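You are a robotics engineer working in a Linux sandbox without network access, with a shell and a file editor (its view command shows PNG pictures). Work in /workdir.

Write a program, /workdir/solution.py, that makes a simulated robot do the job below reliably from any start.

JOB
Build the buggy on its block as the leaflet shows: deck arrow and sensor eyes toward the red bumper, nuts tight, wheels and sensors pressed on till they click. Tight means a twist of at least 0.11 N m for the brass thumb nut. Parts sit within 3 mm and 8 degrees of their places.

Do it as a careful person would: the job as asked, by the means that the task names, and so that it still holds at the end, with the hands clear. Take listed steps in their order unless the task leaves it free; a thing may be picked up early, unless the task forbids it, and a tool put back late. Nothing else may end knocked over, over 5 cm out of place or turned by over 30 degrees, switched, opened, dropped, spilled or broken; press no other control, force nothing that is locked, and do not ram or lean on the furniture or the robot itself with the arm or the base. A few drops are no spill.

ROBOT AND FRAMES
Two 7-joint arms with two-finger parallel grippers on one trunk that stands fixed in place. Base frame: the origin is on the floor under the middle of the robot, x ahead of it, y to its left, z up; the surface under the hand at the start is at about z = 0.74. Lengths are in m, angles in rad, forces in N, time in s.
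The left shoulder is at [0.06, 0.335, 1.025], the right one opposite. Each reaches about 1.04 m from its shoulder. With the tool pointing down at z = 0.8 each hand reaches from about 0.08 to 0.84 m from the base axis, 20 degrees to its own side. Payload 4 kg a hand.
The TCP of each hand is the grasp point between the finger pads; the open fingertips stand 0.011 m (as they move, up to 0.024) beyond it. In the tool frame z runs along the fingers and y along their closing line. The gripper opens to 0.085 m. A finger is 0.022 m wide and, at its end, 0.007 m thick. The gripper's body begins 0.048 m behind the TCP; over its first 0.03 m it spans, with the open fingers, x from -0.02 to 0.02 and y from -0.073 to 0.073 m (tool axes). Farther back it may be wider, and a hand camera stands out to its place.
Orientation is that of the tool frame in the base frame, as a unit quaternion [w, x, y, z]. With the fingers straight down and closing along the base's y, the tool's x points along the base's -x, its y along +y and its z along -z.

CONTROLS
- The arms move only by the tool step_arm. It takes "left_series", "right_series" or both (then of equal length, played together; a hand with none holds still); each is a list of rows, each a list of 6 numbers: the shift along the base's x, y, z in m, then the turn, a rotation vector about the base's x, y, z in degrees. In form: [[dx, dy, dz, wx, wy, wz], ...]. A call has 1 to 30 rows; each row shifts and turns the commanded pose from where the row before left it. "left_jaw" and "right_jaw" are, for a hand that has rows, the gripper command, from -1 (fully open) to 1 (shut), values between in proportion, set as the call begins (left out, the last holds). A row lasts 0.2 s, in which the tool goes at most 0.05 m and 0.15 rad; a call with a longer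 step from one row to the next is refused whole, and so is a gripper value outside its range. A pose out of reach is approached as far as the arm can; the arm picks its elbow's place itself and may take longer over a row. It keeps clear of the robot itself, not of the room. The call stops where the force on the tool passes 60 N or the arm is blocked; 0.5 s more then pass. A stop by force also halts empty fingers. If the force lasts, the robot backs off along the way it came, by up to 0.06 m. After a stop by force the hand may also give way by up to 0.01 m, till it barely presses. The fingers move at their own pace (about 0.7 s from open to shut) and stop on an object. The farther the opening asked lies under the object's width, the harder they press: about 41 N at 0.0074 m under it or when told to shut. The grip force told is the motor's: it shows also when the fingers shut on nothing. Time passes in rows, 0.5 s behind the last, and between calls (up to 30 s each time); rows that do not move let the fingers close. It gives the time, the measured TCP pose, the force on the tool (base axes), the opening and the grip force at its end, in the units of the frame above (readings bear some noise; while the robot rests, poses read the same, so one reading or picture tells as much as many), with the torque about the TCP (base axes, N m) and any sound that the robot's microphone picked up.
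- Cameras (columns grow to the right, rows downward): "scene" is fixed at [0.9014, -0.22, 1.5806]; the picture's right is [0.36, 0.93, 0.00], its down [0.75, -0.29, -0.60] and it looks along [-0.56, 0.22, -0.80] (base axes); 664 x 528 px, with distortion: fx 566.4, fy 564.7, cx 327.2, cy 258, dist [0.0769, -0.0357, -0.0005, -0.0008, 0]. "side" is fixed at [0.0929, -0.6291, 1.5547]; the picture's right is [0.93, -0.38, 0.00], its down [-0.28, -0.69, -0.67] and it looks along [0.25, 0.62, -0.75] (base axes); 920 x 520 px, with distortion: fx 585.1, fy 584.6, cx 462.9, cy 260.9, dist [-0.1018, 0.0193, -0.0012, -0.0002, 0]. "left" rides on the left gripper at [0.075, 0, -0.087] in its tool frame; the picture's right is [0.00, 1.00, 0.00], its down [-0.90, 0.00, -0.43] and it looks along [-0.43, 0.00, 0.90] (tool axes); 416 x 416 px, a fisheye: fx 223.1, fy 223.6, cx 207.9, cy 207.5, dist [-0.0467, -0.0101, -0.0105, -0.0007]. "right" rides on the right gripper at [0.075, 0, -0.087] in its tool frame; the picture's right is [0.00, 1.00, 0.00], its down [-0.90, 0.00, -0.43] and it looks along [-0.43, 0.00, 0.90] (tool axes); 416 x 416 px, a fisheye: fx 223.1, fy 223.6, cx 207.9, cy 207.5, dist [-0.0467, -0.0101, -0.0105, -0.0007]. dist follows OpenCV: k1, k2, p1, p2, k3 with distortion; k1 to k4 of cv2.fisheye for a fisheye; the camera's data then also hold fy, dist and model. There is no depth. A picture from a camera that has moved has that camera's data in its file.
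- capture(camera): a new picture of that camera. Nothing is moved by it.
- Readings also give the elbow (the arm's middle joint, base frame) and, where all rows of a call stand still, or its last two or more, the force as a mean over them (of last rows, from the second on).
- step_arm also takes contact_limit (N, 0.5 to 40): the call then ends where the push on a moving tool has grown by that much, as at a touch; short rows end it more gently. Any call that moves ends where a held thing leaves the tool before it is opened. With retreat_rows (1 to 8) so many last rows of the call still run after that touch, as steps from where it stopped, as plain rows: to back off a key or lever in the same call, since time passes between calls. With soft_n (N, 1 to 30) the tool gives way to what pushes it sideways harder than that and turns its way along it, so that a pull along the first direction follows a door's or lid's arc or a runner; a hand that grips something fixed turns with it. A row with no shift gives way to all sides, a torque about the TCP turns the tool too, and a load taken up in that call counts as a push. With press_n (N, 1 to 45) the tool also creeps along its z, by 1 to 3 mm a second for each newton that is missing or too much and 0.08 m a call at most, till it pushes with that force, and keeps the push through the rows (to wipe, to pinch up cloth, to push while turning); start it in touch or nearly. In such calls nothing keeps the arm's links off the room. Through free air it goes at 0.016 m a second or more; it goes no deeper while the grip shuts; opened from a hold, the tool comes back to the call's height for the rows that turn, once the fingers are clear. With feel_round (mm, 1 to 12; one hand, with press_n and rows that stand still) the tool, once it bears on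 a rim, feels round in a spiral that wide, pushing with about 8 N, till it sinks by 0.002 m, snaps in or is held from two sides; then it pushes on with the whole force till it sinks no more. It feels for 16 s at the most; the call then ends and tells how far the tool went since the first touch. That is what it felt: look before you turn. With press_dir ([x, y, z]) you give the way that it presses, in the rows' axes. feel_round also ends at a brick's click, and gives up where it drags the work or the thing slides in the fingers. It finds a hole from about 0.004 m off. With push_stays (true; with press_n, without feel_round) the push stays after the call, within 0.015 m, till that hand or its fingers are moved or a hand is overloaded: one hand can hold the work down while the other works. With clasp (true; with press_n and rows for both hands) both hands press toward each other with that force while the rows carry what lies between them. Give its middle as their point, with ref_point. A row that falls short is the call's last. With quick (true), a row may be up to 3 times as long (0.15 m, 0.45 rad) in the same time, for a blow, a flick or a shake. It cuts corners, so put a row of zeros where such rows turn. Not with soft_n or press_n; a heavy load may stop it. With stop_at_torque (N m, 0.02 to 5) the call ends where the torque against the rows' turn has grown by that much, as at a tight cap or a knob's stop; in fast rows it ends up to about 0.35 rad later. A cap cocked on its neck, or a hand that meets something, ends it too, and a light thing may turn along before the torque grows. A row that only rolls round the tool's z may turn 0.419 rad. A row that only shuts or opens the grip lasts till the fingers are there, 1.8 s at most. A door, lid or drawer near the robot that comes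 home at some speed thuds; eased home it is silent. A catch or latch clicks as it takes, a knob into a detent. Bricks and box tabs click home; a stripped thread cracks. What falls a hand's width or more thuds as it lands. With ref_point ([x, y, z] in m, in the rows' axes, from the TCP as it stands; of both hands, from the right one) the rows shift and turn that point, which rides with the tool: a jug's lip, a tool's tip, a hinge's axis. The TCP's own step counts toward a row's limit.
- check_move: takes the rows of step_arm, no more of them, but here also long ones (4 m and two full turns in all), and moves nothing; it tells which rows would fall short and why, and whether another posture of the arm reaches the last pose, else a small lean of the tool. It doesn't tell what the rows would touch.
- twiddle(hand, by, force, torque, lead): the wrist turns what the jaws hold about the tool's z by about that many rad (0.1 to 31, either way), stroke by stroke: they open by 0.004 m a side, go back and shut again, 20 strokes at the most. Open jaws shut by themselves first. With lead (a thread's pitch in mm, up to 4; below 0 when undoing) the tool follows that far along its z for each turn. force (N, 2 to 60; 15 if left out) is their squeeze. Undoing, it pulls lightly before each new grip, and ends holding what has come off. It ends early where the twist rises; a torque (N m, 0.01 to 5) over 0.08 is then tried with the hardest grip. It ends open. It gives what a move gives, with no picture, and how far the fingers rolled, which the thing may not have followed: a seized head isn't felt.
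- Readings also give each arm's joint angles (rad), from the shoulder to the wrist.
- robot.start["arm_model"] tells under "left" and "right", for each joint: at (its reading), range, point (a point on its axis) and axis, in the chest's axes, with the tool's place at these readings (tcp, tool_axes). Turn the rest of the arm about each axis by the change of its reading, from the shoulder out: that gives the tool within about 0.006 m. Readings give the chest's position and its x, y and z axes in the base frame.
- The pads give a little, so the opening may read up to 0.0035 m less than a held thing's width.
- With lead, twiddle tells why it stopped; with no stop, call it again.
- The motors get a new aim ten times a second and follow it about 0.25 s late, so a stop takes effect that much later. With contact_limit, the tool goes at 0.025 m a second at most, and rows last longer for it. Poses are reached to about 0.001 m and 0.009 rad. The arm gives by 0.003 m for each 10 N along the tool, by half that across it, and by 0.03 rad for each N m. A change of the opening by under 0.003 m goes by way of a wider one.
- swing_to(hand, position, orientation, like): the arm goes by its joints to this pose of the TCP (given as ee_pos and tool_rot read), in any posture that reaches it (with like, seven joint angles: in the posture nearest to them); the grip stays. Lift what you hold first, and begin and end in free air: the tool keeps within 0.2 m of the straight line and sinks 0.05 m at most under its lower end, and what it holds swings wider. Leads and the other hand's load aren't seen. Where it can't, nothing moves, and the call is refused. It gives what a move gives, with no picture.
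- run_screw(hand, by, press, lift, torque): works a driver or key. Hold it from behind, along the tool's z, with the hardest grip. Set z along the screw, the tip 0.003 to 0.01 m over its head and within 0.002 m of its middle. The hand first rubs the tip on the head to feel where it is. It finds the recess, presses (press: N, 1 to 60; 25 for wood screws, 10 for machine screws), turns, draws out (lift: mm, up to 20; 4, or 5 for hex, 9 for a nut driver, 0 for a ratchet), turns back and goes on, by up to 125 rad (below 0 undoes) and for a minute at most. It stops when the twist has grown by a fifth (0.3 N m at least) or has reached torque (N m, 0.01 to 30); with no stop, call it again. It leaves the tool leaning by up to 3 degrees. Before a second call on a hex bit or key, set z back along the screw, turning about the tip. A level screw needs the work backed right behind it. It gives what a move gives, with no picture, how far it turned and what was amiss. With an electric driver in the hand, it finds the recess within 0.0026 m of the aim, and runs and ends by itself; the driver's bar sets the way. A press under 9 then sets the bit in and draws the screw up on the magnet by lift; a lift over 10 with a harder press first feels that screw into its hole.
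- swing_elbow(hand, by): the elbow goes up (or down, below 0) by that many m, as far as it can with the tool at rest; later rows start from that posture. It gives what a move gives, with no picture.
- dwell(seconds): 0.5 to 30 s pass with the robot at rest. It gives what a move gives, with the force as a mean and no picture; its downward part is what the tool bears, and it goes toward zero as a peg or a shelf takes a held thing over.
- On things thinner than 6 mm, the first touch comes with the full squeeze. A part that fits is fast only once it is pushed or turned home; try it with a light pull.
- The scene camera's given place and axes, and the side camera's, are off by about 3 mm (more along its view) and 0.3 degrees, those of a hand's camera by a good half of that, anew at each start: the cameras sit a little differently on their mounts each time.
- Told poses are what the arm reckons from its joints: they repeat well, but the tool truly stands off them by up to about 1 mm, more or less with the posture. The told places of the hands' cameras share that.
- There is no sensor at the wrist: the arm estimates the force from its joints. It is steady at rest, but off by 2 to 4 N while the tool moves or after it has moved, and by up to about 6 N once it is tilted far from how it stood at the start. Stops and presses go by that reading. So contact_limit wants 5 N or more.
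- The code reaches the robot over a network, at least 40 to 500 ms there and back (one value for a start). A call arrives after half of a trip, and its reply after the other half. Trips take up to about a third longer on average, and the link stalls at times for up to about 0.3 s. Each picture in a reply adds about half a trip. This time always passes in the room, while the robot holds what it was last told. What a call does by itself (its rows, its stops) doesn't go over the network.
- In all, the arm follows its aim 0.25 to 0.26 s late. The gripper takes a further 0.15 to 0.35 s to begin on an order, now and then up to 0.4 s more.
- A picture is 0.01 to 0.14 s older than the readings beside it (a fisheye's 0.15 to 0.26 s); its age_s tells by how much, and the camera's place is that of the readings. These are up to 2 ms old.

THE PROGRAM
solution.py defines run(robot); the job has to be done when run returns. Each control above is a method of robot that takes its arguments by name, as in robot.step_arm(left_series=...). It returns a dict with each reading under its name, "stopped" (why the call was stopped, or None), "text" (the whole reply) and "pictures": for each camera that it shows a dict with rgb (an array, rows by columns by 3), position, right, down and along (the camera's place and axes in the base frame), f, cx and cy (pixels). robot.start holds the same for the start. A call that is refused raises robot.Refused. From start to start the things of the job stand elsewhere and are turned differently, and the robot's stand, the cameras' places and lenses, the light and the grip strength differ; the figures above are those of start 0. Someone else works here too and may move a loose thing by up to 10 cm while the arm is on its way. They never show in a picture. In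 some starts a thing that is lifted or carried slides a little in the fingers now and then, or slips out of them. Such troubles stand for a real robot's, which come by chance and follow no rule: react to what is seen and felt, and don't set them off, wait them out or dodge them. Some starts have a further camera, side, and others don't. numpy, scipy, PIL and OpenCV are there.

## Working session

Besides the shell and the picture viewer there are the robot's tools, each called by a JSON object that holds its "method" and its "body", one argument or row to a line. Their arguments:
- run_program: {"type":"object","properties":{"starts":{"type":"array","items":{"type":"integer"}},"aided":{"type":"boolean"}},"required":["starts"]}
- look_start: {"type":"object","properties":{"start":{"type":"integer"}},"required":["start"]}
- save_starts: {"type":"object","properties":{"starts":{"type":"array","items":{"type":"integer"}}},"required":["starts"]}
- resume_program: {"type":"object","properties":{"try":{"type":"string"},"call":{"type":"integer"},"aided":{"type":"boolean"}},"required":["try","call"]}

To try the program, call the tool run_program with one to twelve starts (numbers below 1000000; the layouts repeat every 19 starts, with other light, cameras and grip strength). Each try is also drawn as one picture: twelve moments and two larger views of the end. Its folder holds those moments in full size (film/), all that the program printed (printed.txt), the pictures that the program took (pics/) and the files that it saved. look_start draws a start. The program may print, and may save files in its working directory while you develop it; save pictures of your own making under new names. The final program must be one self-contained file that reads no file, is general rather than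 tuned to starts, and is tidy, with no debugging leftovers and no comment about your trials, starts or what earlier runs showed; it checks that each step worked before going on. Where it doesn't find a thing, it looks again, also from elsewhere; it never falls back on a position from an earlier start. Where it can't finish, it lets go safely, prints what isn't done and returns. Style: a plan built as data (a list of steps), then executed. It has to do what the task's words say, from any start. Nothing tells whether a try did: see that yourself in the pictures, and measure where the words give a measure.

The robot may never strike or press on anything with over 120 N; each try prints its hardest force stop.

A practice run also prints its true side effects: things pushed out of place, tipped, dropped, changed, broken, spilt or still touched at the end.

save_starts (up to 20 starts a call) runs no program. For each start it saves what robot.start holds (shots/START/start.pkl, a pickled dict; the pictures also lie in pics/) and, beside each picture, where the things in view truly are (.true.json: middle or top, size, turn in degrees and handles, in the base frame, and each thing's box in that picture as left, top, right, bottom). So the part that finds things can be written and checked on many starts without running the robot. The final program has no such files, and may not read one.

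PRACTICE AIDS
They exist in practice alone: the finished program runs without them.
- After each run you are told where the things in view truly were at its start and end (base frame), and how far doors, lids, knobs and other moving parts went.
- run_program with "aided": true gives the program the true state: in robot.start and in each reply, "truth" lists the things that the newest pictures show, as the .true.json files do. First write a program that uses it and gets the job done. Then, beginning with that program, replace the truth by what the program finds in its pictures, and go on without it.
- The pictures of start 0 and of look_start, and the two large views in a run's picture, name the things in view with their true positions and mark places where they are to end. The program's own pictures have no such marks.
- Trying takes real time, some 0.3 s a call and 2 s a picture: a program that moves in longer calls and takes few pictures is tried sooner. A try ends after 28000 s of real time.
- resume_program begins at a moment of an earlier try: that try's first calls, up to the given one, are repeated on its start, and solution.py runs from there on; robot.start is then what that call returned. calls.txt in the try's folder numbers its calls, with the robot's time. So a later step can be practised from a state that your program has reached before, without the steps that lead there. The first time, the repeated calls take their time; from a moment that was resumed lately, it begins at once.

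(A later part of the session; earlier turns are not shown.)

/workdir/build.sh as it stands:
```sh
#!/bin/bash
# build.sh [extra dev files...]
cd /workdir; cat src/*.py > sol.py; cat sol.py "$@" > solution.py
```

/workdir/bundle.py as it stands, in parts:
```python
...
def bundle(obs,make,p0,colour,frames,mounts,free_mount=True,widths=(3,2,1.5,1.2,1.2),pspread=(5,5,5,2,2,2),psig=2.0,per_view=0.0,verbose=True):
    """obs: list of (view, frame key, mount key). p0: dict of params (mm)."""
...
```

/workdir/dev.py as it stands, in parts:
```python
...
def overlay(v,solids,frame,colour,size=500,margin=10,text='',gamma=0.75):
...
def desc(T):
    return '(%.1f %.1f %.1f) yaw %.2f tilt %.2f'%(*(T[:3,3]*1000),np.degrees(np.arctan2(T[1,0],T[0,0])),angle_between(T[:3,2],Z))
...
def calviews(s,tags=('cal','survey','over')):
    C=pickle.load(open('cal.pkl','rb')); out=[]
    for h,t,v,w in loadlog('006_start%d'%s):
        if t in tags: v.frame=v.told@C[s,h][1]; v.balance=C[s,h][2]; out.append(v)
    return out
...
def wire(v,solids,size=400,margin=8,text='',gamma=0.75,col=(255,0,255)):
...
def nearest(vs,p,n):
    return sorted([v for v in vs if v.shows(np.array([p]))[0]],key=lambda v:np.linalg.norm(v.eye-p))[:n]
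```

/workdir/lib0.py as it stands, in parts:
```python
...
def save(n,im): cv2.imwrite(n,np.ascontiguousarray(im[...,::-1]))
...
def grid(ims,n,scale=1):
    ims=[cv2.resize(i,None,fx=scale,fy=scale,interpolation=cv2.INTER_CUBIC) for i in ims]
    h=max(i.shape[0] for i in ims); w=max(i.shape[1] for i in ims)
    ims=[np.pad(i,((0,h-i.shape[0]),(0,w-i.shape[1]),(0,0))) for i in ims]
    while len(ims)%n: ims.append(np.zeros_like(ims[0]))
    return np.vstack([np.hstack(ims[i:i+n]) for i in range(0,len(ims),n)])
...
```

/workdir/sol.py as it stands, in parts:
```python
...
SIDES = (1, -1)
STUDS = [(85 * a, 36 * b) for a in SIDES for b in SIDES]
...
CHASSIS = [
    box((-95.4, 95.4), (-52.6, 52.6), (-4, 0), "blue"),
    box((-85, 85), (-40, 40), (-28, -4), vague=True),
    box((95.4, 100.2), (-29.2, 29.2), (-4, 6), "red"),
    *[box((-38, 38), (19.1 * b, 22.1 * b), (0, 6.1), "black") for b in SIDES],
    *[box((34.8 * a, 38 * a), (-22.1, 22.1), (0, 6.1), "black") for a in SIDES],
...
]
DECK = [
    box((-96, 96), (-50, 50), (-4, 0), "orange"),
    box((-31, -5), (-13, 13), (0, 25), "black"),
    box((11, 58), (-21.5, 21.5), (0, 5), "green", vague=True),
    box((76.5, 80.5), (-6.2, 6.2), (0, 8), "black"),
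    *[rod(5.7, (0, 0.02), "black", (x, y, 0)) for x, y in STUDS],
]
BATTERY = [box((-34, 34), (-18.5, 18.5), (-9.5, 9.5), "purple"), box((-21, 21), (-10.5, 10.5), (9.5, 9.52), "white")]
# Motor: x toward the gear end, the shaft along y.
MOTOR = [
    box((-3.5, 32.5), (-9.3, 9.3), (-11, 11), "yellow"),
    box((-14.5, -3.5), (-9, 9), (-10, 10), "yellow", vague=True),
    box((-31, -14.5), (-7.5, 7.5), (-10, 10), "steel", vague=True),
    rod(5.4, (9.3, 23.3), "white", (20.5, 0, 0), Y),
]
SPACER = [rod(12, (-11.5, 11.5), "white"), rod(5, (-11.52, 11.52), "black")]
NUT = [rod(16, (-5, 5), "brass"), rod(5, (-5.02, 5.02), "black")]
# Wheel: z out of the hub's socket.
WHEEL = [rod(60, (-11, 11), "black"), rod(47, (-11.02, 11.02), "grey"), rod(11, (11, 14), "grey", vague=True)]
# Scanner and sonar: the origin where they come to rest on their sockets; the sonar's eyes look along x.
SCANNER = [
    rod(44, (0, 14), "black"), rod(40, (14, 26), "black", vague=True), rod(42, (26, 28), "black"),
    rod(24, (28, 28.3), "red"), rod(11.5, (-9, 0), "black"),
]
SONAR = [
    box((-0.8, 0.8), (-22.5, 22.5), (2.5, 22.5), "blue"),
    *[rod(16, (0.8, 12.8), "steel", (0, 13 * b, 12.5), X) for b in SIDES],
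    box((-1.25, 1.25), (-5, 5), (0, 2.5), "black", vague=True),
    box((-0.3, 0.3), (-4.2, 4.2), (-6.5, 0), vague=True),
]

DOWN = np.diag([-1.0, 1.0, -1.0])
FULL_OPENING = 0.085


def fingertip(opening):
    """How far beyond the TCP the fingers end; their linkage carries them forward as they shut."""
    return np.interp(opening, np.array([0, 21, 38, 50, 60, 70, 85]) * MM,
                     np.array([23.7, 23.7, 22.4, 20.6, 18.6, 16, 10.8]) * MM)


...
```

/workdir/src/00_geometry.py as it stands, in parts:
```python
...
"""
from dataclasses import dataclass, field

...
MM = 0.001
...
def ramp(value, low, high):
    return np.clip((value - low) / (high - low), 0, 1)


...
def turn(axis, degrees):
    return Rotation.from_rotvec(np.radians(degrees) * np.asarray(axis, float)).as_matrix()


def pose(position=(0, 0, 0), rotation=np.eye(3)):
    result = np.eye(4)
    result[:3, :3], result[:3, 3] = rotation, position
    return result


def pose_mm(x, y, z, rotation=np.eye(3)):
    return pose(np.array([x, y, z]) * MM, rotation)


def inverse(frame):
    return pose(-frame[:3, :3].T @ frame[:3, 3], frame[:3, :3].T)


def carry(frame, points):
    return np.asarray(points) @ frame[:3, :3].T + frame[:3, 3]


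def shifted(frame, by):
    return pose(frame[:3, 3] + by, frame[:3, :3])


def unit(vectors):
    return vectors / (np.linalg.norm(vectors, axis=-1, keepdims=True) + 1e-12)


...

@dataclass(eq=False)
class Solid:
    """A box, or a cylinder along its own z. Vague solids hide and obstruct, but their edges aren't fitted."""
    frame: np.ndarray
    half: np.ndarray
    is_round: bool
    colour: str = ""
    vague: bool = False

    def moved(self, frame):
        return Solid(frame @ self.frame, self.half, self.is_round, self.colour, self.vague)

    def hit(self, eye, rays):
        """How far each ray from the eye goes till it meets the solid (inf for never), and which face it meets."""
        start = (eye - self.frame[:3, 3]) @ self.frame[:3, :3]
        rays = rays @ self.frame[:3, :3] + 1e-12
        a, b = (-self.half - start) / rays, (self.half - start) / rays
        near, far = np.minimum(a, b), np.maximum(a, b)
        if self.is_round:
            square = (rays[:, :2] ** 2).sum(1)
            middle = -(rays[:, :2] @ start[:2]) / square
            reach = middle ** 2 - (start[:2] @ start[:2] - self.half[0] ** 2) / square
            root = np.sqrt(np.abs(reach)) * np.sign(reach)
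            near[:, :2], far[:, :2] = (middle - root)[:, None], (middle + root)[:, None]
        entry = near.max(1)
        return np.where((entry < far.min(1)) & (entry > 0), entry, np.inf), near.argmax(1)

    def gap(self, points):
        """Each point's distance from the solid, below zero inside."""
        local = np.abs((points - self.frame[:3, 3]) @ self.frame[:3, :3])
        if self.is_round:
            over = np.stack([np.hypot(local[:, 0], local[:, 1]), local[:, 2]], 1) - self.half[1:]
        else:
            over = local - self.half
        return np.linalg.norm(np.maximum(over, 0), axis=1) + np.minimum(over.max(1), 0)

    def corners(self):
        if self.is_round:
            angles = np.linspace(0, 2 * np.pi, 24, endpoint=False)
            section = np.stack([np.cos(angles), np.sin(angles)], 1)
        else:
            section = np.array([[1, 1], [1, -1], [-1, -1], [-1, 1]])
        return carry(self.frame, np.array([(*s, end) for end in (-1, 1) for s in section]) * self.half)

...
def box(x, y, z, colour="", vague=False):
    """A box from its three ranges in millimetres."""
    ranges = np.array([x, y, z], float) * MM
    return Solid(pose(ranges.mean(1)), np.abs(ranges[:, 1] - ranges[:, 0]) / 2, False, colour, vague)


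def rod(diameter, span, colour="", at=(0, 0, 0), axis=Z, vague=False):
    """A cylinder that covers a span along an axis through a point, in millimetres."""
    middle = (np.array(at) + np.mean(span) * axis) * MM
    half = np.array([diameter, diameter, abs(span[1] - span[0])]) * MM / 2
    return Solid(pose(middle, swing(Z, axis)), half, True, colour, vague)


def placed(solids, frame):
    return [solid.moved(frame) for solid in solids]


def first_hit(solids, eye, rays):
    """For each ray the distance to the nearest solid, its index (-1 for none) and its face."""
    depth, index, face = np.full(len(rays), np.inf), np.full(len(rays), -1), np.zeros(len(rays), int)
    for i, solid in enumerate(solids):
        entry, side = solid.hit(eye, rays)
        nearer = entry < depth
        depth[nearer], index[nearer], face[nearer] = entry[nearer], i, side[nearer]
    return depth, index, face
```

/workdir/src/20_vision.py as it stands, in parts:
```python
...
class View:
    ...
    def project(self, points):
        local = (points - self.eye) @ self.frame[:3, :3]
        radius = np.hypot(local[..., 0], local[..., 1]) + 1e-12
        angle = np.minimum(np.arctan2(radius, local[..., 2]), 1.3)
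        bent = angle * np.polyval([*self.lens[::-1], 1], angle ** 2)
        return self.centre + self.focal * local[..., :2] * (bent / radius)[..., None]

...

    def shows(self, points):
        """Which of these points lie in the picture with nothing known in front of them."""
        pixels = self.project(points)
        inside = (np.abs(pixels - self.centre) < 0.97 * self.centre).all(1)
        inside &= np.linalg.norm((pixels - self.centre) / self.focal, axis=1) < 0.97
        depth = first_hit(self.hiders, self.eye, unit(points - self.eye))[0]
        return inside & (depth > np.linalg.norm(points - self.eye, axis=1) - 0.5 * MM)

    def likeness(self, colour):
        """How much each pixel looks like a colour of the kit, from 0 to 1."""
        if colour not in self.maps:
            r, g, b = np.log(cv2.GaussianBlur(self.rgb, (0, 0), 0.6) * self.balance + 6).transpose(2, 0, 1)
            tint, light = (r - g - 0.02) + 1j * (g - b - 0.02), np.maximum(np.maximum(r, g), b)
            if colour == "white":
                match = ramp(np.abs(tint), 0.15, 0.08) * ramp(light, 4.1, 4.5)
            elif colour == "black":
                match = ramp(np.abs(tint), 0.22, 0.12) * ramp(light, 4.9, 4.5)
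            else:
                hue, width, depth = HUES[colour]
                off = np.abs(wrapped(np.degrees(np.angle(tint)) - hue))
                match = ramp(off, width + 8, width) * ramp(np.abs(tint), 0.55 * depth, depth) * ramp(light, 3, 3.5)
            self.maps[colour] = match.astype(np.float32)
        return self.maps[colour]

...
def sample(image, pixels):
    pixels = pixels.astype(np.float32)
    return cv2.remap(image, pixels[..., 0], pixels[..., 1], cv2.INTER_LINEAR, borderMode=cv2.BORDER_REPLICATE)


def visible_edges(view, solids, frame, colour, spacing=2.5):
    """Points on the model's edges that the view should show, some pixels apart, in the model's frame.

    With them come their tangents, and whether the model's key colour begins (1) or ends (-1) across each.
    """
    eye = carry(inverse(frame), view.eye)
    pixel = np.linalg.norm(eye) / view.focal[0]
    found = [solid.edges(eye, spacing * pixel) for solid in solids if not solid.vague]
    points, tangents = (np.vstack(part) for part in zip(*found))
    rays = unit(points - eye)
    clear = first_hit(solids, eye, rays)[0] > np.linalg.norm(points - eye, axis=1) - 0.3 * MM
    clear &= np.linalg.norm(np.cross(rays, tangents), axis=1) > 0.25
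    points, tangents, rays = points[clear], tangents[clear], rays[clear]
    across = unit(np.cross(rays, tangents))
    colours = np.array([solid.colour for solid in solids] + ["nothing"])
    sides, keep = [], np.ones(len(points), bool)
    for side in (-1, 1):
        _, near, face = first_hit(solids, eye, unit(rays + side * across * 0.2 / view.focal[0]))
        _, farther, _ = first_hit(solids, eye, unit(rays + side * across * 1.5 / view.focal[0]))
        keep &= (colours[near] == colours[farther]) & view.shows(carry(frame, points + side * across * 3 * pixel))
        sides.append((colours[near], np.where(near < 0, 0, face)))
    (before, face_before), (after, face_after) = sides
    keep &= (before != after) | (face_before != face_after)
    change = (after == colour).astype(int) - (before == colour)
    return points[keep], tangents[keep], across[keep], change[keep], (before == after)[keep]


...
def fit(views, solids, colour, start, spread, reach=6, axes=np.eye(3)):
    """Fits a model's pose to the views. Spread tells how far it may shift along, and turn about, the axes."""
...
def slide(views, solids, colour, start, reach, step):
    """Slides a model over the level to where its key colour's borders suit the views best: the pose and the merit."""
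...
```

View /workdir/v/a.png

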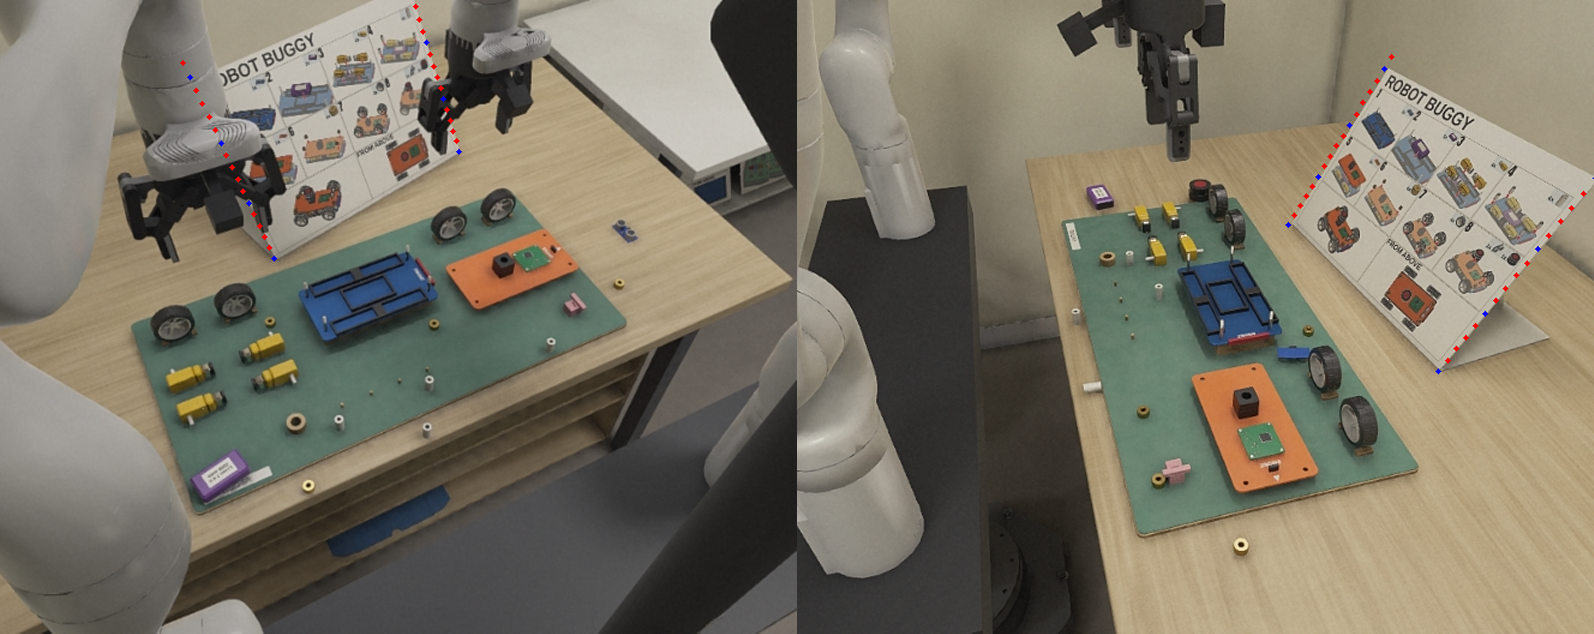

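```bash
cd /workdir
python3 - <<'EOF'
s=open('src/00_geometry.py').read()
s=s.replace('''        entry, side = solid.hit(eye, rays)
        nearer = entry < depth
        depth[nearer], index[nearer], face[nearer] = entry[nearer], i, side[nearer]
''','''        way, radius = solid.frame[:3, 3] - eye, np.linalg.norm(solid.half)
        aimed = np.flatnonzero((rays @ way) ** 2 > way @ way - radius ** 2)
        if len(aimed):
            entry, side = solid.hit(eye, rays[aimed])
            nearer = entry < depth[aimed]
            depth[aimed[nearer]], index[aimed[nearer]], face[aimed[nearer]] = entry[nearer], i, side[nearer]
''')
s=s.replace('''def first_hit(''','''def corners(solids):
    return np.vstack([solid.corners() for solid in solids])


def first_hit(''')
open('src/00_geometry.py','w').write(s)

s=open('src/10_models.py').read()
a=s.index('DECK = ['); b=s.index('DOWN = np.diag')
s=s[:a]+'''DECK = [
    box((-96, 96), (-50, 50), (-4, 0), "orange"),
    box((-31, -5), (-13, 13), (0, 25), "black"),
    box((11, 58), (-21.5, 21.5), (0, 5), "green", vague=True),
    box((76.5, 80.5), (-6.2, 6.2), (0, 8), "black"),
    *[rod(5.7, (0, 0.02), "black", (x, y, 0)) for x, y in STUDS],
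]
BATTERY = [box((-34, 34), (-18.5, 18.5), (-9.5, 9.5), "purple"), box((-21, 21), (-10.5, 10.5), (9.5, 9.52), "white")]
# Motor: x toward the gear end, the shaft along y.
MOTOR = [
    box((-3.5, 32.5), (-9.3, 9.3), (-11, 11), "yellow"),
    box((-14.5, -3.5), (-9, 9), (-10, 10), "yellow", vague=True),
    box((-31, -14.5), (-7.5, 7.5), (-10, 10), "steel", vague=True),
    rod(5.4, (9.3, 23.3), "white", (20.5, 0, 0), Y),
]
SPACER = [rod(12, (-11.5, 11.5), "white"), rod(5, (-11.52, 11.52), "black")]
NUT = [rod(16, (-5, 5), "brass"), rod(5, (-5.02, 5.02), "black")]
# Wheel: z out of the hub's socket.
WHEEL = [rod(60, (-11, 11), "black"), rod(47, (-11.02, 11.02), "steel"), rod(11, (11, 14), "white")]
# Scanner and sonar: the origin where they come to rest on their sockets; the sonar's eyes look along x.
SCANNER = [
    rod(44, (0, 14), "black"), rod(40, (14, 26), "black", vague=True), rod(42, (26, 28), "black"),
    rod(24, (28, 28.3), "red"), rod(11.5, (-9, 0), "black"),
]
SONAR = [
    box((-0.8, 0.8), (-22.5, 22.5), (2.5, 22.5), "navy"),
    *[rod(16, (0.8, 12.8), "steel", (0, 13 * b, 12.5), X) for b in SIDES],
    box((-1.25, 1.25), (-5, 5), (0, 2.5), "black", vague=True),
    box((-0.3, 0.3), (-4.2, 4.2), (-6.5, 0), "steel", vague=True),
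]

# The mat has its origin in the middle of its top; the leaflet, in the middle of its lower edge.
MAT = [box((-340, 340), (-170, 170), (-8, 0), "green")]
BLOCK = pose_mm(0, 40, 28)
HOLDERS = [
    box((-92, 92), (-7, 87), (0, 24), "wood"),
    box((152, 312), (-40, 32), (0, 14), "wood"),
    box((265, 286.5), (-122, -104), (0, 15.5), "pink"),
    box((280, 287), (-129, -96.5), (15, 20), "pink"),
    rod(27, (0, 13), "wood", (-181, -112, 0)),
    *[rod(5, (0, 9), "wood", (x, -112, 0)) for x in (-112.5, -67.5, -22.5, 22.5)],
    *[box((x + 18 * a, x + 26 * a), (105, 127), (0, 8), "wood") for x in (-281, -186, 184, 279) for a in SIDES],
    box((-329, -236), (-165, -148), (0, 0.1), "white"),
]
LEAFLET = placed([box((0, 297), (-210, 210), (-4, 0), "white")], pose_mm(0, 0, 6, turn(Y, -60)))
LEAFLET_STAND = [box((20, 190), (-210, 210), (0, 8), "white")]

'''+s[b:]
s=s.replace('''    box((-85, 85), (-40, 40), (-28, -4), vague=True),\n''','')
s+='''@dataclass(eq=False)
class Grip:
    tool: np.ndarray    # the tool's pose in the part's frame
    width: float
    cost: float


def pinches(point, closing, width, reaches, cost=0.0, tilts=range(0, 360, 15)):
    """Grips at a point of a part from all round a closing line, in millimetres.

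    Each reach tells how far the fingertips pass the point, how far off their middle it lies, and what that costs.
    """
    result = []
    for line in (closing, -closing):
        upright = np.stack([np.cross(line, -Z), line, -Z], 1)
        for tilt in tilts:
            axes = upright @ turn(Y, tilt)
            for depth, aside, extra in reaches:
                for side in {aside, -aside}:
                    tcp = np.array(point) * MM + axes @ [side * MM, 0, depth * MM - fingertip(width * MM)]
                    result.append(Grip(pose(tcp, axes), width * MM, cost + extra))
    return result


@dataclass(eq=False)
class Kind:
    name: str
    solids: list
    colours: tuple      # those that tell it from what lies around
    turns: list         # the rotations that leave it the same
    rests: list         # the ways in which it can lie, the usual one first
    grips: list

    @property
    def is_round(self):
        return len(self.turns) > 2

    @property
    def size(self):
        return np.linalg.norm(corners(self.solids) - self.middle, axis=1).max()

    @property
    def middle(self):
        points = corners(self.solids)
        return (points.min(0) + points.max(0)) / 2


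SAME = [np.eye(3)]
ROUND = [turn(Z, angle) for angle in range(0, 360, 15)]
ROUND_AND_OVER = ROUND + [spin @ turn(Y, 180) for spin in ROUND]

KINDS = {kind.name: kind for kind in (
    Kind("battery", BATTERY, ("purple",), [np.eye(3), turn(Z, 180)], [turn(X, a) for a in (0, 180, 90, -90)],
         pinches((0, 0, 0), Y, 37, [(0, 0, 0), (0, 12, 1.5), (-3, 0, 1.5)])
         + pinches((0, 0, 0), X, 68, [(0, 0, 1), (-3, 0, 2)])),
    Kind("motor", MOTOR, ("yellow",), SAME, [turn(X, a) for a in (0, 180, 90)],
         pinches((4, 0, 0), Y, 18.6, [(1, 0, 0), (-3.5, 0, 1)]) + pinches((12, 0, 0), Y, 18.6, [(-4.5, 0, 2)])),
    Kind("spacer", SPACER, ("white",), ROUND_AND_OVER, [np.eye(3), turn(Y, 90)],
         pinches((0, 0, 6), Y, 12, [(8, 0, 0), (8, 4, 0.3), (3.5, 0, 1), (3.5, 4, 1.2), (3.5, 7.5, 2)])),
    Kind("deck", DECK, ("orange",), SAME, SAME,
         [grip for line in (X, Y) for grip in pinches((-18, 0, 12), line, 26, [(7, 0, 0)], tilts=(0, -15, 15))]),
    Kind("nut", NUT, ("brass",), ROUND_AND_OVER, [np.eye(3), turn(Y, 90)],
         pinches((0, 0, 0), Y, 16, [(2.5, 0, 0), (1, 0, 1.5), (2.5, 5, 1.5), (2.5, 8, 3)])),
    Kind("wheel", WHEEL, ("black", "steel", "white"), ROUND, [turn(Y, 90), np.eye(3), turn(Y, 172)],
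         pinches((0, 0, 0), Y, 60, [(12, 0, 0), (12, 4, 0.5), (6, 0, 1), (6, 6, 2)])),
    Kind("scanner", SCANNER, ("black", "red"), ROUND, [np.eye(3), turn(Y, 90), turn(Y, 180), turn(Y, 30)],
         pinches((0, 0, 10), Y, 44, [(7, 0, 0), (7, 5, 1), (3, 0, 1.5)])),
    Kind("sonar", SONAR, ("navy",), SAME, [turn(Y, a) for a in (56, -90, 90)],
         pinches((2, 0, 13), Y, 45, [(7, 0, 0), (7, 4, 0.5), (4, 0, 1), (4, 5, 1.5), (1, 7, 3)])),
)}


'''
open('src/10_models.py','w').write(s)

s=open('src/20_vision.py').read()
s=s.replace('''    def shows(self, points):''','''    def behind(self, solids):
        """The same view, with more that hides."""
        result = copy(self)
        result.hiders = self.hiders + list(solids)
        return result

    def shows(self, points):''')
s=s.replace('''        """How much each pixel looks like a colour of the kit, from 0 to 1."""
        if colour not in self.maps:
''','''        """How much each pixel looks like a colour of the kit, or like one of several, from 0 to 1."""
        if isinstance(colour, tuple) and colour not in self.maps:
            self.maps[colour] = np.max([self.likeness(one) for one in colour], axis=0)
        if colour not in self.maps:
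''')
s=s.replace('''            elif colour == "black":
                match = ramp(np.abs(tint), 0.22, 0.12) * ramp(light, 4.9, 4.5)
''','''            elif colour in ("black", "steel"):
                match = ramp(np.abs(tint), 0.15, 0.09) * (ramp(light, 5.2, 4.8) if colour == "black" else 1)
''')
s=s.replace("change = (after == colour).astype(int) - (before == colour)","change = np.isin(after, colour).astype(int) - np.isin(before, colour)")
s+='''def cover(views, solids, colours, frame):
    """How well the colours suit the model: those within its outline are its own, and those just outside aren't."""
    within, outside, solids = [], [], placed(solids, frame)
    for view in views:
        outline = view.project(corners(solids))
        step = max(0.7, np.ptp(outline, axis=0).max() / 50)
        columns, rows = (np.arange(low - 6 * step, high + 6 * step, step) for low, high in zip(outline.min(0), outline.max(0)))
        pixels = np.stack(np.meshgrid(columns, rows), -1)
        rays = view.rays(pixels)
        depth, index, _ = first_hit(solids, view.eye, rays)
        clear = view.shows(view.eye + rays * np.minimum(depth, depth.min() + 0.03 if index.max() >= 0 else 0)[:, None])
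        clear, index = clear.reshape(pixels.shape[:2]), index.reshape(pixels.shape[:2])
        for i, solid in enumerate(solids):
            if solid.colour in colours:
                within.append(sample(view.likeness(solid.colour), pixels)[clear & (index == i)])
        away = cv2.distanceTransform((index < 0).astype(np.uint8), cv2.DIST_L2, 3)
        outside.append(sample(view.likeness(colours), pixels)[clear & (away * step > 1.5) & (away < 5.5)])
    within, outside = np.concatenate(within), np.concatenate(outside)
    return within.sum() / max(len(within), 10) - outside.sum() / max(len(outside), 10)


'''
open('src/20_vision.py','w').write(s)
s=open('src/00_geometry.py').read()
s=s.replace("from dataclasses import","from copy import copy\nfrom dataclasses import")
open('src/00_geometry.py','w').write(s)
EOF
cat > src/40_bench.py <<'EOF'
# ---------------------------------------------------------------- what lies where

TABLE_HEIGHT = 0.74
NEUTRAL = ("black", "steel", "white")
ALIKE = [NEUTRAL, ("blue", "navy"), ("yellow", "brass", "wood"), ("red", "pink")]


@dataclass(eq=False)
class Part:
    kind: Kind
    frame: np.ndarray

    @property
    def solids(self):
        return placed(self.kind.solids, self.frame)

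    @property
    def middle(self):
        return carry(self.frame, self.kind.middle)


def nearest_views(views, point, count):
    seeing = [view for view in views if view.shows(point[None])[0]]
    return sorted(seeing, key=lambda view: np.linalg.norm(view.eye - point))[:count]


def level_grid(low, high, step, height):
    xs, ys = np.meshgrid(np.arange(low[0], high[0], step), np.arange(low[1], high[1], step), indexing="ij")
    return np.stack([xs, ys, np.full(xs.shape, height)], -1)


def evidence(views, colours, points, known=()):
    """How much each point of a grid has these colours, over the views in which nothing known accounts for that."""
    flat = points.reshape(-1, 3)
    alike = set(colours).union(*(group for group in ALIKE if set(group) & set(colours)))
    misleads = np.array([solid.colour in alike for solid in known] + [False])
    total, weights = np.zeros(len(flat)), np.zeros(len(flat))
    for view in views:
        ranges = np.linalg.norm(flat - view.eye, axis=1)
        seen = np.flatnonzero(ranges < 2 * (view.eye[2] - flat[:, 2]))
        seen = seen[view.shows(flat[seen])]
        depth, index, _ = first_hit(known, view.eye, unit(flat[seen] - view.eye))
        seen = seen[(depth > ranges[seen]) & ~misleads[index]]
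        total[seen] += sample(view.likeness(colours), view.project(points)).ravel()[seen] / ranges[seen] ** 3
        weights[seen] += 1 / ranges[seen] ** 3
    return (total / (weights + 1e-9)).reshape(points.shape[:2]).astype(np.float32)


class Bench:
    """The mat, the leaflet, the buggy so far and the loose parts."""

    def __init__(self, chassis):
        self.chassis = chassis
        self.mat = chassis @ inverse(BLOCK)
        self.leaflet = []
        self.mounted = []       # parts with their frames in that of the chassis
        self.loose = []

    @property
    def table_height(self):
        return self.mat[2, 3] - 8 * MM

    def floors(self):
        return placed(MAT, self.mat) + [Solid(pose((0.5, 0, self.table_height - 0.05)), np.array([1, 1, 0.05]), False)]

    def buggy(self):
        """Its solids in the frame of the chassis."""
        return CHASSIS + [solid for part in self.mounted for solid in part.solids]

    def solids(self, without=None):
        loose = [solid for part in self.loose if part is not without for solid in part.solids]
        return placed(HOLDERS, self.mat) + self.leaflet + placed(self.buggy(), self.chassis) + loose

    def ground(self, points):
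        """The height of the mat, the table or the buggy's top plate under each point."""
        plates = [CHASSIS[0]] + [part.solids[0] for part in self.mounted if part.kind.name == "deck"]
        eye, flat = np.array([0.5, 0, 100.0]), points.reshape(-1, 3)
        rays = unit(flat - eye)
        depth = first_hit(placed(plates, self.chassis) + self.floors(), eye, rays)[0]
        return (eye[2] + depth * rays[:, 2]).reshape(points.shape[:-1])

    def resting(self, kind, point, rotation):
        """The frame of a part that lies turned like this with its middle over the point."""
        frame = pose(point - rotation @ kind.middle, rotation)
        points = carry(frame, corners(kind.solids))
        return shifted(frame, Z * (self.ground(points) - points[:, 2]).max())

    def sightings(self, kind, views, known):
        """Spots with the colour of a kind and about its size, the likeliest first."""
        step = max(2 * MM, kind.size / 12)
        eyes = np.array([view.eye for view in views])
        points = level_grid(eyes.min(0) - 0.25, eyes.max(0) + 0.25, step, self.table_height)
        points[..., 2] = self.ground(points) + min(0.4 * kind.size, 20 * MM)
        found = evidence(views, kind.colours, points, known)
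        inner, outer = (cv2.GaussianBlur(found, (0, 0), share * kind.size / step) for share in (0.3, 1.0))
        merit = inner - outer
        peaks = np.argwhere((merit == cv2.dilate(merit, np.ones((7, 7)))) & (merit > 0.12))
        return [points[i, j] for i, j in sorted(peaks, key=lambda peak: -merit[tuple(peak)])]

    def guesses(self, kind, point, rest):
        """How a part may lie at a point: turned any way, and tilted if it bridges the mat's edge."""
        on_end = kind.is_round and abs(rest[2, 2]) > 0.9
        yaws = [0] if on_end else range(0, 360 if len(kind.turns) in (1, len(ROUND)) else 180, 15)
        tilts, local = [np.eye(3)], carry(inverse(self.mat), point)
        for axis in (0, 1):
            if abs(abs(local[axis]) - MAT[0].half[axis]) < kind.size:
                edge = np.cross(Z, self.mat[:3, axis] * np.sign(local[axis]))
                tilts += [turn(edge, 14), turn(edge, 30)]
        return [self.resting(kind, point, tilt @ self.mat[:3, :3] @ turn(Z, yaw) @ rest) for tilt in tilts for yaw in yaws]

    def refit(self, kind, frame, views, spread, reach):
        """Fits a part near a frame, and rates the fit by its edges and its colours from 0 to about 1."""
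        result = fit(views, kind.solids, kind.colours, frame, spread, reach)
        suits = cover(views, kind.solids, kind.colours, result.frame) if result.support else 0
        return result.frame, np.sqrt(max(suits, 0) * result.support / 0.7)

    def identify(self, kind, point, views):
        """The frame in which a part best explains what the views show near a point, and its rating."""
        best = None, 0.0
        for rest in kind.rests:
            step = max(1.5, kind.size / MM / 12)
            slid = [slide(views, kind.solids, kind.colours, guess, 4 * step, step) for guess in self.guesses(kind, point, rest)]
            for guess, _ in sorted(slid, key=lambda pair: -pair[1])[:3]:
                tilt = 6 if len(views) > 1 else 2
                result = self.refit(kind, guess, views, (3, 3, 2, tilt, tilt, 8), 4)
                best = max(best, result, key=lambda pair: pair[1])
            if best[1] > 0.8:
                break
        return best

    def tidy(self, kind, frame):
        """The frame with a round part spun so that its y lies level."""
        if not kind.is_round:
            return frame
        axis = frame[:3, 2] * (-1 if len(kind.turns) > len(ROUND) and frame[2, 2] < 0 else 1)
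        level = unit(np.cross(Z, axis) if abs(axis[2]) < 0.99 else np.cross(axis, self.mat[:3, 0]))
        return pose(frame[:3, 3], np.stack([np.cross(level, axis), level, axis], 1))

    def search(self, kind, views, count):
        """Adds up to so many parts of a kind that the views show and that aren't known yet."""
        known, found = self.solids(), []
        hidden = [view.behind(known) for view in views]
        for point in self.sightings(kind, views, known)[:count + 8]:
            close = nearest_views(hidden, point + 3 * MM * Z, 3)
            if close and all(np.linalg.norm(point - part.middle) > kind.size for _, part in found):
                frame, rating = self.identify(kind, point, close)
                DEBUG(kind.name, point, frame, rating)
                if rating > 0.45:
                    found.append((rating, Part(kind, self.tidy(kind, frame))))
            if sum(rating > 0.7 for rating, _ in found) >= count:
                break
        parts = [part for _, part in sorted(found, key=lambda pair: -pair[0])[:count]]
        self.loose += parts
        return parts

    def find_leaflet(self, views):
        """Looks for the leaflet beyond the mat; its pictures of parts would mislead, and the hands must miss it."""
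        start = self.mat[:3, 3] + [0.26, 0, -8 * MM]
        rough, _ = max((slide(views, LEAFLET, "white", pose(start, turn(Z, yaw)), 300, 20) for yaw in range(-24, 25, 8)),
                       key=lambda pair: pair[1])
        close, merit = max((slide(views, LEAFLET, "white", rough @ pose(rotation=turn(Z, yaw)), 30, 6) for yaw in (-3, 0, 3)),
                           key=lambda pair: pair[1])
        if merit > 0.4:
            frame = fit(views, LEAFLET, "white", close, (10, 10, 0.5, 0.1, 0.1, 3), 8).frame
            self.leaflet = placed(LEAFLET + LEAFLET_STAND, frame)
        return merit


def DEBUG(*a):
    pass


EOF
./build.sh; cat > d1.py <<'EOF'
from dev import *
import sol,time,sys
C=pickle.load(open('cal.pkl','rb'))
COUNTS=dict(deck=1,motor=4,battery=1,wheel=4,scanner=1,sonar=1,nut=4,spacer=4)
def dbg(n,p,f,r): print('   ',n,(p*1000).round(),None if f is None else desc(f),round(r,2))
sol.DEBUG=dbg
ims=[]
for s in map(int,sys.argv[1:]):
    vs=calviews(s,('survey',)); T=C[s,'right'][0]; B=Bench(pose([*T[:2,3],0.776],turn(Z,np.degrees(np.arctan2(T[1,0],T[0,0])))))
    t=time.time(); print(B.find_leaflet(vs),desc(B.leaflet[0].frame),time.time()-t)
    for k,n in COUNTS.items():
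        t=time.time(); ps=B.search(KINDS[k],vs,n); print(k,len(ps),round(time.time()-t,1))
        for p in ps[:1 if k in('motor',) else 2 if k=='wheel' else 4]: ims.append(wire(nearest(vs,p.middle,1)[0],p.solids,220,5,k))
    pickle.dump(B,open('bench%d.pkl'%s,'wb'))
save('v/a.png',grid(ims,8))
EOF
python3 d1.py 5
```

```text
0.8674897592814015 (831.4 -48.1 873.7) yaw 6.33 tilt 60.09 0.7040753364562988
    deck [ 489. -257.  768.] (489.0 -302.1 767.0) yaw -89.99 tilt 0.30 0.81
deck 1 0.9
    motor [520.  99. 763.] (521.5 109.6 759.6) yaw -91.35 tilt 0.41 0.86
    motor [520. 224. 763.] (521.9 213.4 758.8) yaw 92.91 tilt 176.29 0.84
    motor [467. 224. 763.] (467.2 213.2 758.8) yaw 87.10 tilt 4.53 0.85
    motor [467. 105. 763.] (468.0 109.6 759.8) yaw -89.30 tilt 179.42 0.82
motor 4 2.8
    battery [415. 309. 756.] (410.1 328.5 749.8) yaw -83.26 tilt 7.74 0.48
    battery [408. 373. 756.] (406.8 357.4 749.3) yaw -83.57 tilt 1.97 0.24
battery 1 1.6
    wheel [610. 117. 761.] (610.3 116.3 777.9) yaw -43.74 tilt 88.51 0.71
    wheel [ 610. -257.  761.] (610.1 -253.1 777.6) yaw 2.36 tilt 89.21 0.76
    wheel [ 610. -357.  761.] (610.0 -348.6 777.9) yaw 47.53 tilt 89.50 0.8
    wheel [610. 217. 761.] (609.9 211.4 777.7) yaw -73.95 tilt 89.25 0.73
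wheel 4 3.1
    scanner [603. 295. 751.] (596.1 285.0 748.9) yaw -83.55 tilt 0.83 0.72
scanner 1 2.8
    sonar [ 591. -195.  759.] (595.6 -183.5 758.4) yaw -103.44 tilt 76.95 0.75
sonar 1 2.4
    nut [ 424. -453.  744.] (427.2 -449.8 748.7) yaw 167.46 tilt 91.40 0.55
    nut [ 360. -353.  752.] (361.0 -353.0 755.2) yaw -146.61 tilt 90.96 0.63
    nut [ 366. -243.  752.] (368.0 -241.0 757.6) yaw 147.29 tilt 94.25 0.53
    nut [ 634. -151.  752.] (635.2 -149.6 752.9) yaw -119.53 tilt 100.05 0.33
    nut [464. 255. 752.] None 0.0
    nut [524. 255. 752.] None 0.0
    nut [508. 223. 752.] (515.2 218.9 753.3) yaw -89.89 tilt 0.83 0.33
    nut [482. 119. 752.] None 0.0
    nut [510.  93. 752.] None 0.0
    nut [480. 213. 752.] (476.8 217.9 756.0) yaw 163.91 tilt 90.63 0.24
    nut [508. 213. 752.] (513.8 217.6 755.8) yaw -29.18 tilt 89.45 0.37
    nut [468.  75. 752.] (469.3 80.3 756.2) yaw -163.79 tilt 90.26 0.53
nut 4 4.0
    spacer [420.  95. 753.] (420.1 94.5 760.2) yaw -89.96 tilt 4.84 0.8
    spacer [ 312. -173.  745.] (311.7 -173.8 748.3) yaw 173.25 tilt 97.20 0.68
    spacer [444.  -7. 753.] (445.8 -5.0 760.2) yaw -89.05 tilt 15.00 0.71
    spacer [ 152. -393.  745.] (156.6 -399.0 747.7) yaw 83.52 tilt 86.27 0.4
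    spacer [ 152. -419.  745.] (158.7 -428.0 749.9) yaw 89.14 tilt 98.62 0.41
    spacer [ 152. -405.  745.] (158.4 -399.5 749.5) yaw 89.18 tilt 98.45 0.4
    spacer [310. -25. 745.] (312.6 -25.9 752.1) yaw -89.79 tilt 0.19 0.52
    spacer [ 214. -103.  745.] (216.2 -109.2 746.0) yaw 81.09 tilt 87.08 0.42
    spacer [216. 327. 745.] (216.7 323.5 745.9) yaw -83.01 tilt 86.82 0.36
    spacer [ 152. -315.  745.] (156.3 -317.4 747.4) yaw 82.63 tilt 85.98 0.33
    spacer [ 212. -341.  745.] (214.8 -344.8 746.0) yaw 83.72 tilt 86.19 0.3
    spacer [256. 349. 745.] (260.0 350.8 745.4) yaw 91.16 tilt 90.18 0.53
spacer 4 5.5
```

View /workdir/v/a.png

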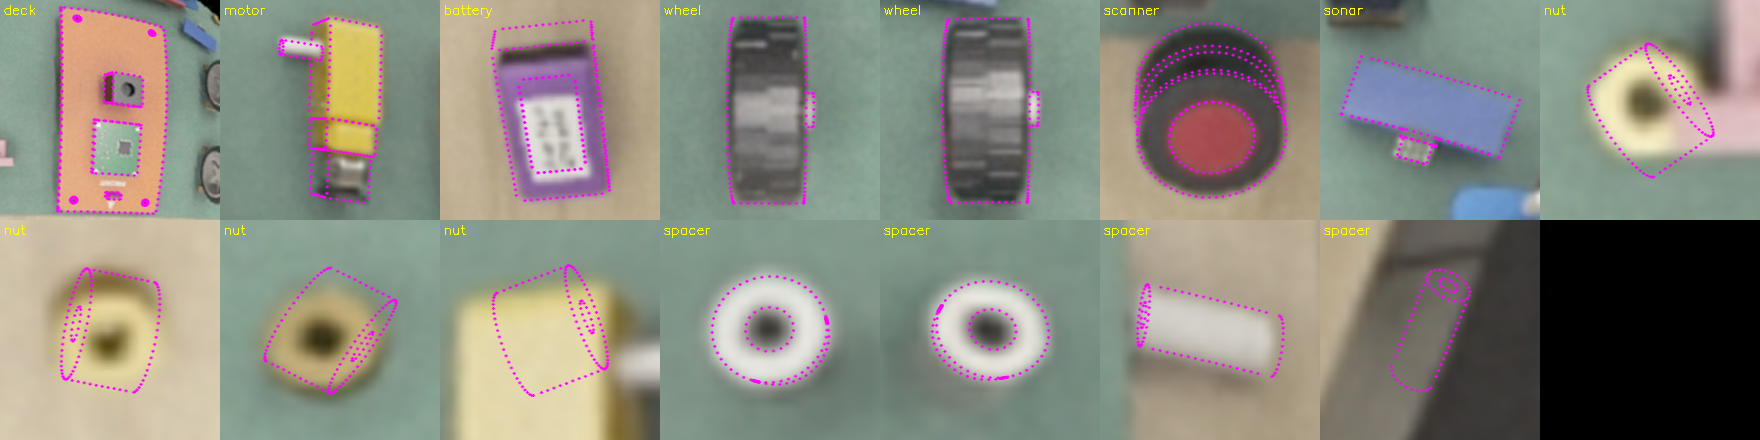

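```bash
cd /workdir && python3 - <<'EOF'
s=open('src/10_models.py').read()
s=s.replace('rod(5, (-11.52, 11.52), "black")','rod(4.8, (-11.52, 11.52), "bore")').replace('rod(5, (-5.02, 5.02), "black")','rod(5.5, (-5.02, 5.02), "bore")')
s=s.replace('rod(5.7, (0, 0.02), "black", (x, y, 0))','rod(5.7, (0, 0.02), "bore", (x, y, 0))')
open('src/10_models.py','w').write(s)
s=open('src/20_vision.py').read()
s=s.replace('''ramp(np.abs(tint), 0.15, 0.08) * ramp(light, 4.1, 4.5)
''','''ramp(np.abs(tint), 0.15, 0.08) * ramp(light, 4.2, 4.9)
            elif colour == "bore":
                match = ramp(cv2.morphologyEx(light, cv2.MORPH_BLACKHAT, np.ones((13, 13))), 0.1, 0.35)
''')
s=s.replace("    change = np.isin(after, colour).astype(int) - np.isin(before, colour)\n","    change = np.isin(after, colour).astype(int) - np.isin(before, colour)\n    change[(before == \"bore\") | (after == \"bore\")] = 0\n")
a=s.index('def cover(')
s=s[:a]+'''def cover(views, solids, colours, frame):
    """How well the colours suit the model: those within its outline are its own, and those just outside aren't."""
    within, outside, bores, solids = [[]], [], [[]], placed(solids, frame)
    for view in views:
        outline = view.project(corners(solids))
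        step = max(0.7, np.ptp(outline, axis=0).max() / 50)
        ticks = [np.arange(low, high, step) for low, high in zip(outline.min(0) - 6 * step, outline.max(0) + 6 * step)]
        pixels = np.stack(np.meshgrid(*ticks), -1)
        rays = view.rays(pixels)
        depth, index, _ = first_hit(solids, view.eye, rays)
        depth[index < 0] = np.linalg.norm(frame[:3, 3] - view.eye) + 0.05
        clear = view.shows(view.eye + rays * depth[:, None]).reshape(pixels.shape[:2])
        index = index.reshape(pixels.shape[:2])
        for i, solid in enumerate(solids):
            if solid.colour in (*colours, "bore"):
                matches = sample(view.likeness(solid.colour), pixels)[clear & (index == i)]
                (bores if solid.colour == "bore" else within).append(matches)
        away = cv2.distanceTransform((index < 0).astype(np.uint8), cv2.DIST_L2, 3)
        outside.append(sample(view.likeness(colours), pixels)[clear & (away * step > 1.5) & (away < 5.5)])
    within, outside, bores = (np.concatenate(values) for values in (within, outside, bores))
    suits = within.sum() / max(len(within), 10) - outside.sum() / max(len(outside), 10)
    return suits * (0.5 + 0.5 * (bores.sum() + 5) / (len(bores) + 10))


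'''
open('src/20_vision.py','w').write(s)
s=open('src/40_bench.py').read()
s=s.replace('''            step = max(1.5, kind.size / MM / 12)
            slid = [slide(views, kind.solids, kind.colours, guess, 4 * step, step)''','''            step = max(1.5, kind.size / MM / 10)
            slid = [slide(views, kind.solids, kind.colours, guess, 6 * step, step)''')
s=s.replace("                best = max(best, result, key","                DEBUG('      ',point,*result)\n                best = max(best, result, key")
s=s.replace("for share in (0.3, 1.0))","for share in (0.4, 1.0))").replace("merit > 0.12","merit > 0.08")
open('src/40_bench.py','w').write(s)
s=open('src/20_vision.py').read()
s=s.replace("return suits * (0.5 + 0.5 * (bores.sum() + 5) / (len(bores) + 10))","return suits * (0.5 + 0.5 * (bores.sum() + 7) / (len(bores) + 10))")
open('src/20_vision.py','w').write(s)
EOF
./build.sh; python3 d1.py 5 | awk '/^nut [0-9]/{print; p=0} /^sonar [0-9]/{p=1} p{print}' | head -30
```

```text
sonar 1 12.7
           [ 424. -453.  744.] (426.6 -450.8 747.2) yaw -89.82 tilt 2.60 0.66
           [ 424. -453.  744.] (426.9 -449.0 748.1) yaw -61.83 tilt 85.62 0.45
           [ 424. -453.  744.] (426.7 -450.2 747.6) yaw 139.47 tilt 92.05 0.44
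           [ 424. -453.  744.] (426.6 -450.2 748.1) yaw 95.65 tilt 93.28 0.49
    nut [ 424. -453.  744.] (426.6 -450.8 747.2) yaw -89.82 tilt 2.60 0.66
           [ 360. -353.  752.] (361.9 -352.1 755.6) yaw -90.00 tilt 6.96 0.68
           [ 360. -353.  752.] (361.3 -352.8 755.4) yaw -137.74 tilt 91.23 0.55
           [ 360. -353.  752.] (361.0 -353.0 755.3) yaw -146.53 tilt 90.90 0.55
           [ 360. -353.  752.] (360.5 -349.5 757.2) yaw -58.20 tilt 88.07 0.57
    nut [ 360. -353.  752.] (361.9 -352.1 755.6) yaw -90.00 tilt 6.96 0.68
           [ 366. -243.  752.] (367.2 -242.7 754.4) yaw -89.90 tilt 1.83 0.58
           [ 366. -243.  752.] (368.0 -241.0 757.6) yaw 147.29 tilt 94.25 0.42
           [ 366. -243.  752.] (368.4 -241.1 757.3) yaw 122.59 tilt 94.42 0.38
           [ 366. -243.  752.] (368.2 -241.1 757.6) yaw 140.22 tilt 93.76 0.42
    nut [ 366. -243.  752.] (367.2 -242.7 754.4) yaw -89.90 tilt 1.83 0.58
           [ 636. -151.  752.] (635.2 -150.1 752.9) yaw -88.61 tilt 5.25 0.33
           [ 636. -151.  752.] (632.8 -149.6 755.5) yaw -24.79 tilt 82.29 0.31
           [ 636. -151.  752.] (632.3 -149.7 755.8) yaw 25.14 tilt 86.72 0.28
           [ 636. -151.  752.] (632.6 -149.3 755.7) yaw -4.17 tilt 85.16 0.32
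    nut [ 636. -151.  752.] (635.2 -150.1 752.9) yaw -88.61 tilt 5.25 0.33
           [464. 255. 752.] (467.4 245.6 753.0) yaw -89.89 tilt 0.00 0.0
           [464. 255. 752.] (467.4 245.6 756.0) yaw 15.11 tilt 90.00 0.0
           [464. 255. 752.] (467.4 245.6 756.0) yaw 75.11 tilt 90.00 0.0
           [464. 255. 752.] (467.4 245.6 756.0) yaw -74.89 tilt 90.00 0.0
    nut [464. 255. 752.] None 0.0
           [508. 221. 752.] (517.4 216.1 753.0) yaw -89.89 tilt 0.00 0.0
           [508. 221. 752.] (515.6 213.1 756.0) yaw 89.62 tilt 90.16 0.43
           [508. 221. 752.] (514.8 227.0 756.1) yaw -14.91 tilt 89.83 0.0
           [508. 221. 752.] (517.4 213.1 756.0) yaw -74.89 tilt 90.00 0.0
```

```bash
cd /workdir && cat > d2.py <<'EOF'
from dev import *
ims=[]
vs=calviews(5,('survey',)); K=KINDS['nut']
for p in ((427,-450.8,745),(361.9,-352.1,753),(367.2,-242.7,753),(635.2,-150.1,753)):
    T=pose_mm(*p); nn=nearest(vs,T[:3,3],3)
    f=fit(nn,NUT,K.colours,T,(2,2,.1,.1,.1,1),3); print(desc(f.frame),f.support,cover(nn,NUT,K.colours,f.frame))
    for v in nn:
        ims.append(overlay(v,NUT,f.frame,K.colours,200,5))
        w=copy(v); w.rgb=np.repeat(v.likeness('brass')[...,None],3,2)*255; w.balance=1; ims.append(wire(w,placed(NUT,f.frame),200,5))
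save('v/a.png',grid(ims,6))
EOF
python3 d2.py
```

```text
(426.1 -451.9 745.0) yaw 0.00 tilt 0.00 0.41885142026628486 0.6007324063075611
(361.2 -352.7 753.0) yaw 0.00 tilt 0.00 0.3065073909075156 0.30930603474271207
(367.3 -242.7 753.0) yaw 0.00 tilt 0.00 0.44305269423822874 0.4625250368560515
(634.8 -150.2 753.0) yaw -0.00 tilt 0.00 0.4281525763968666 0.1777139047184204
```

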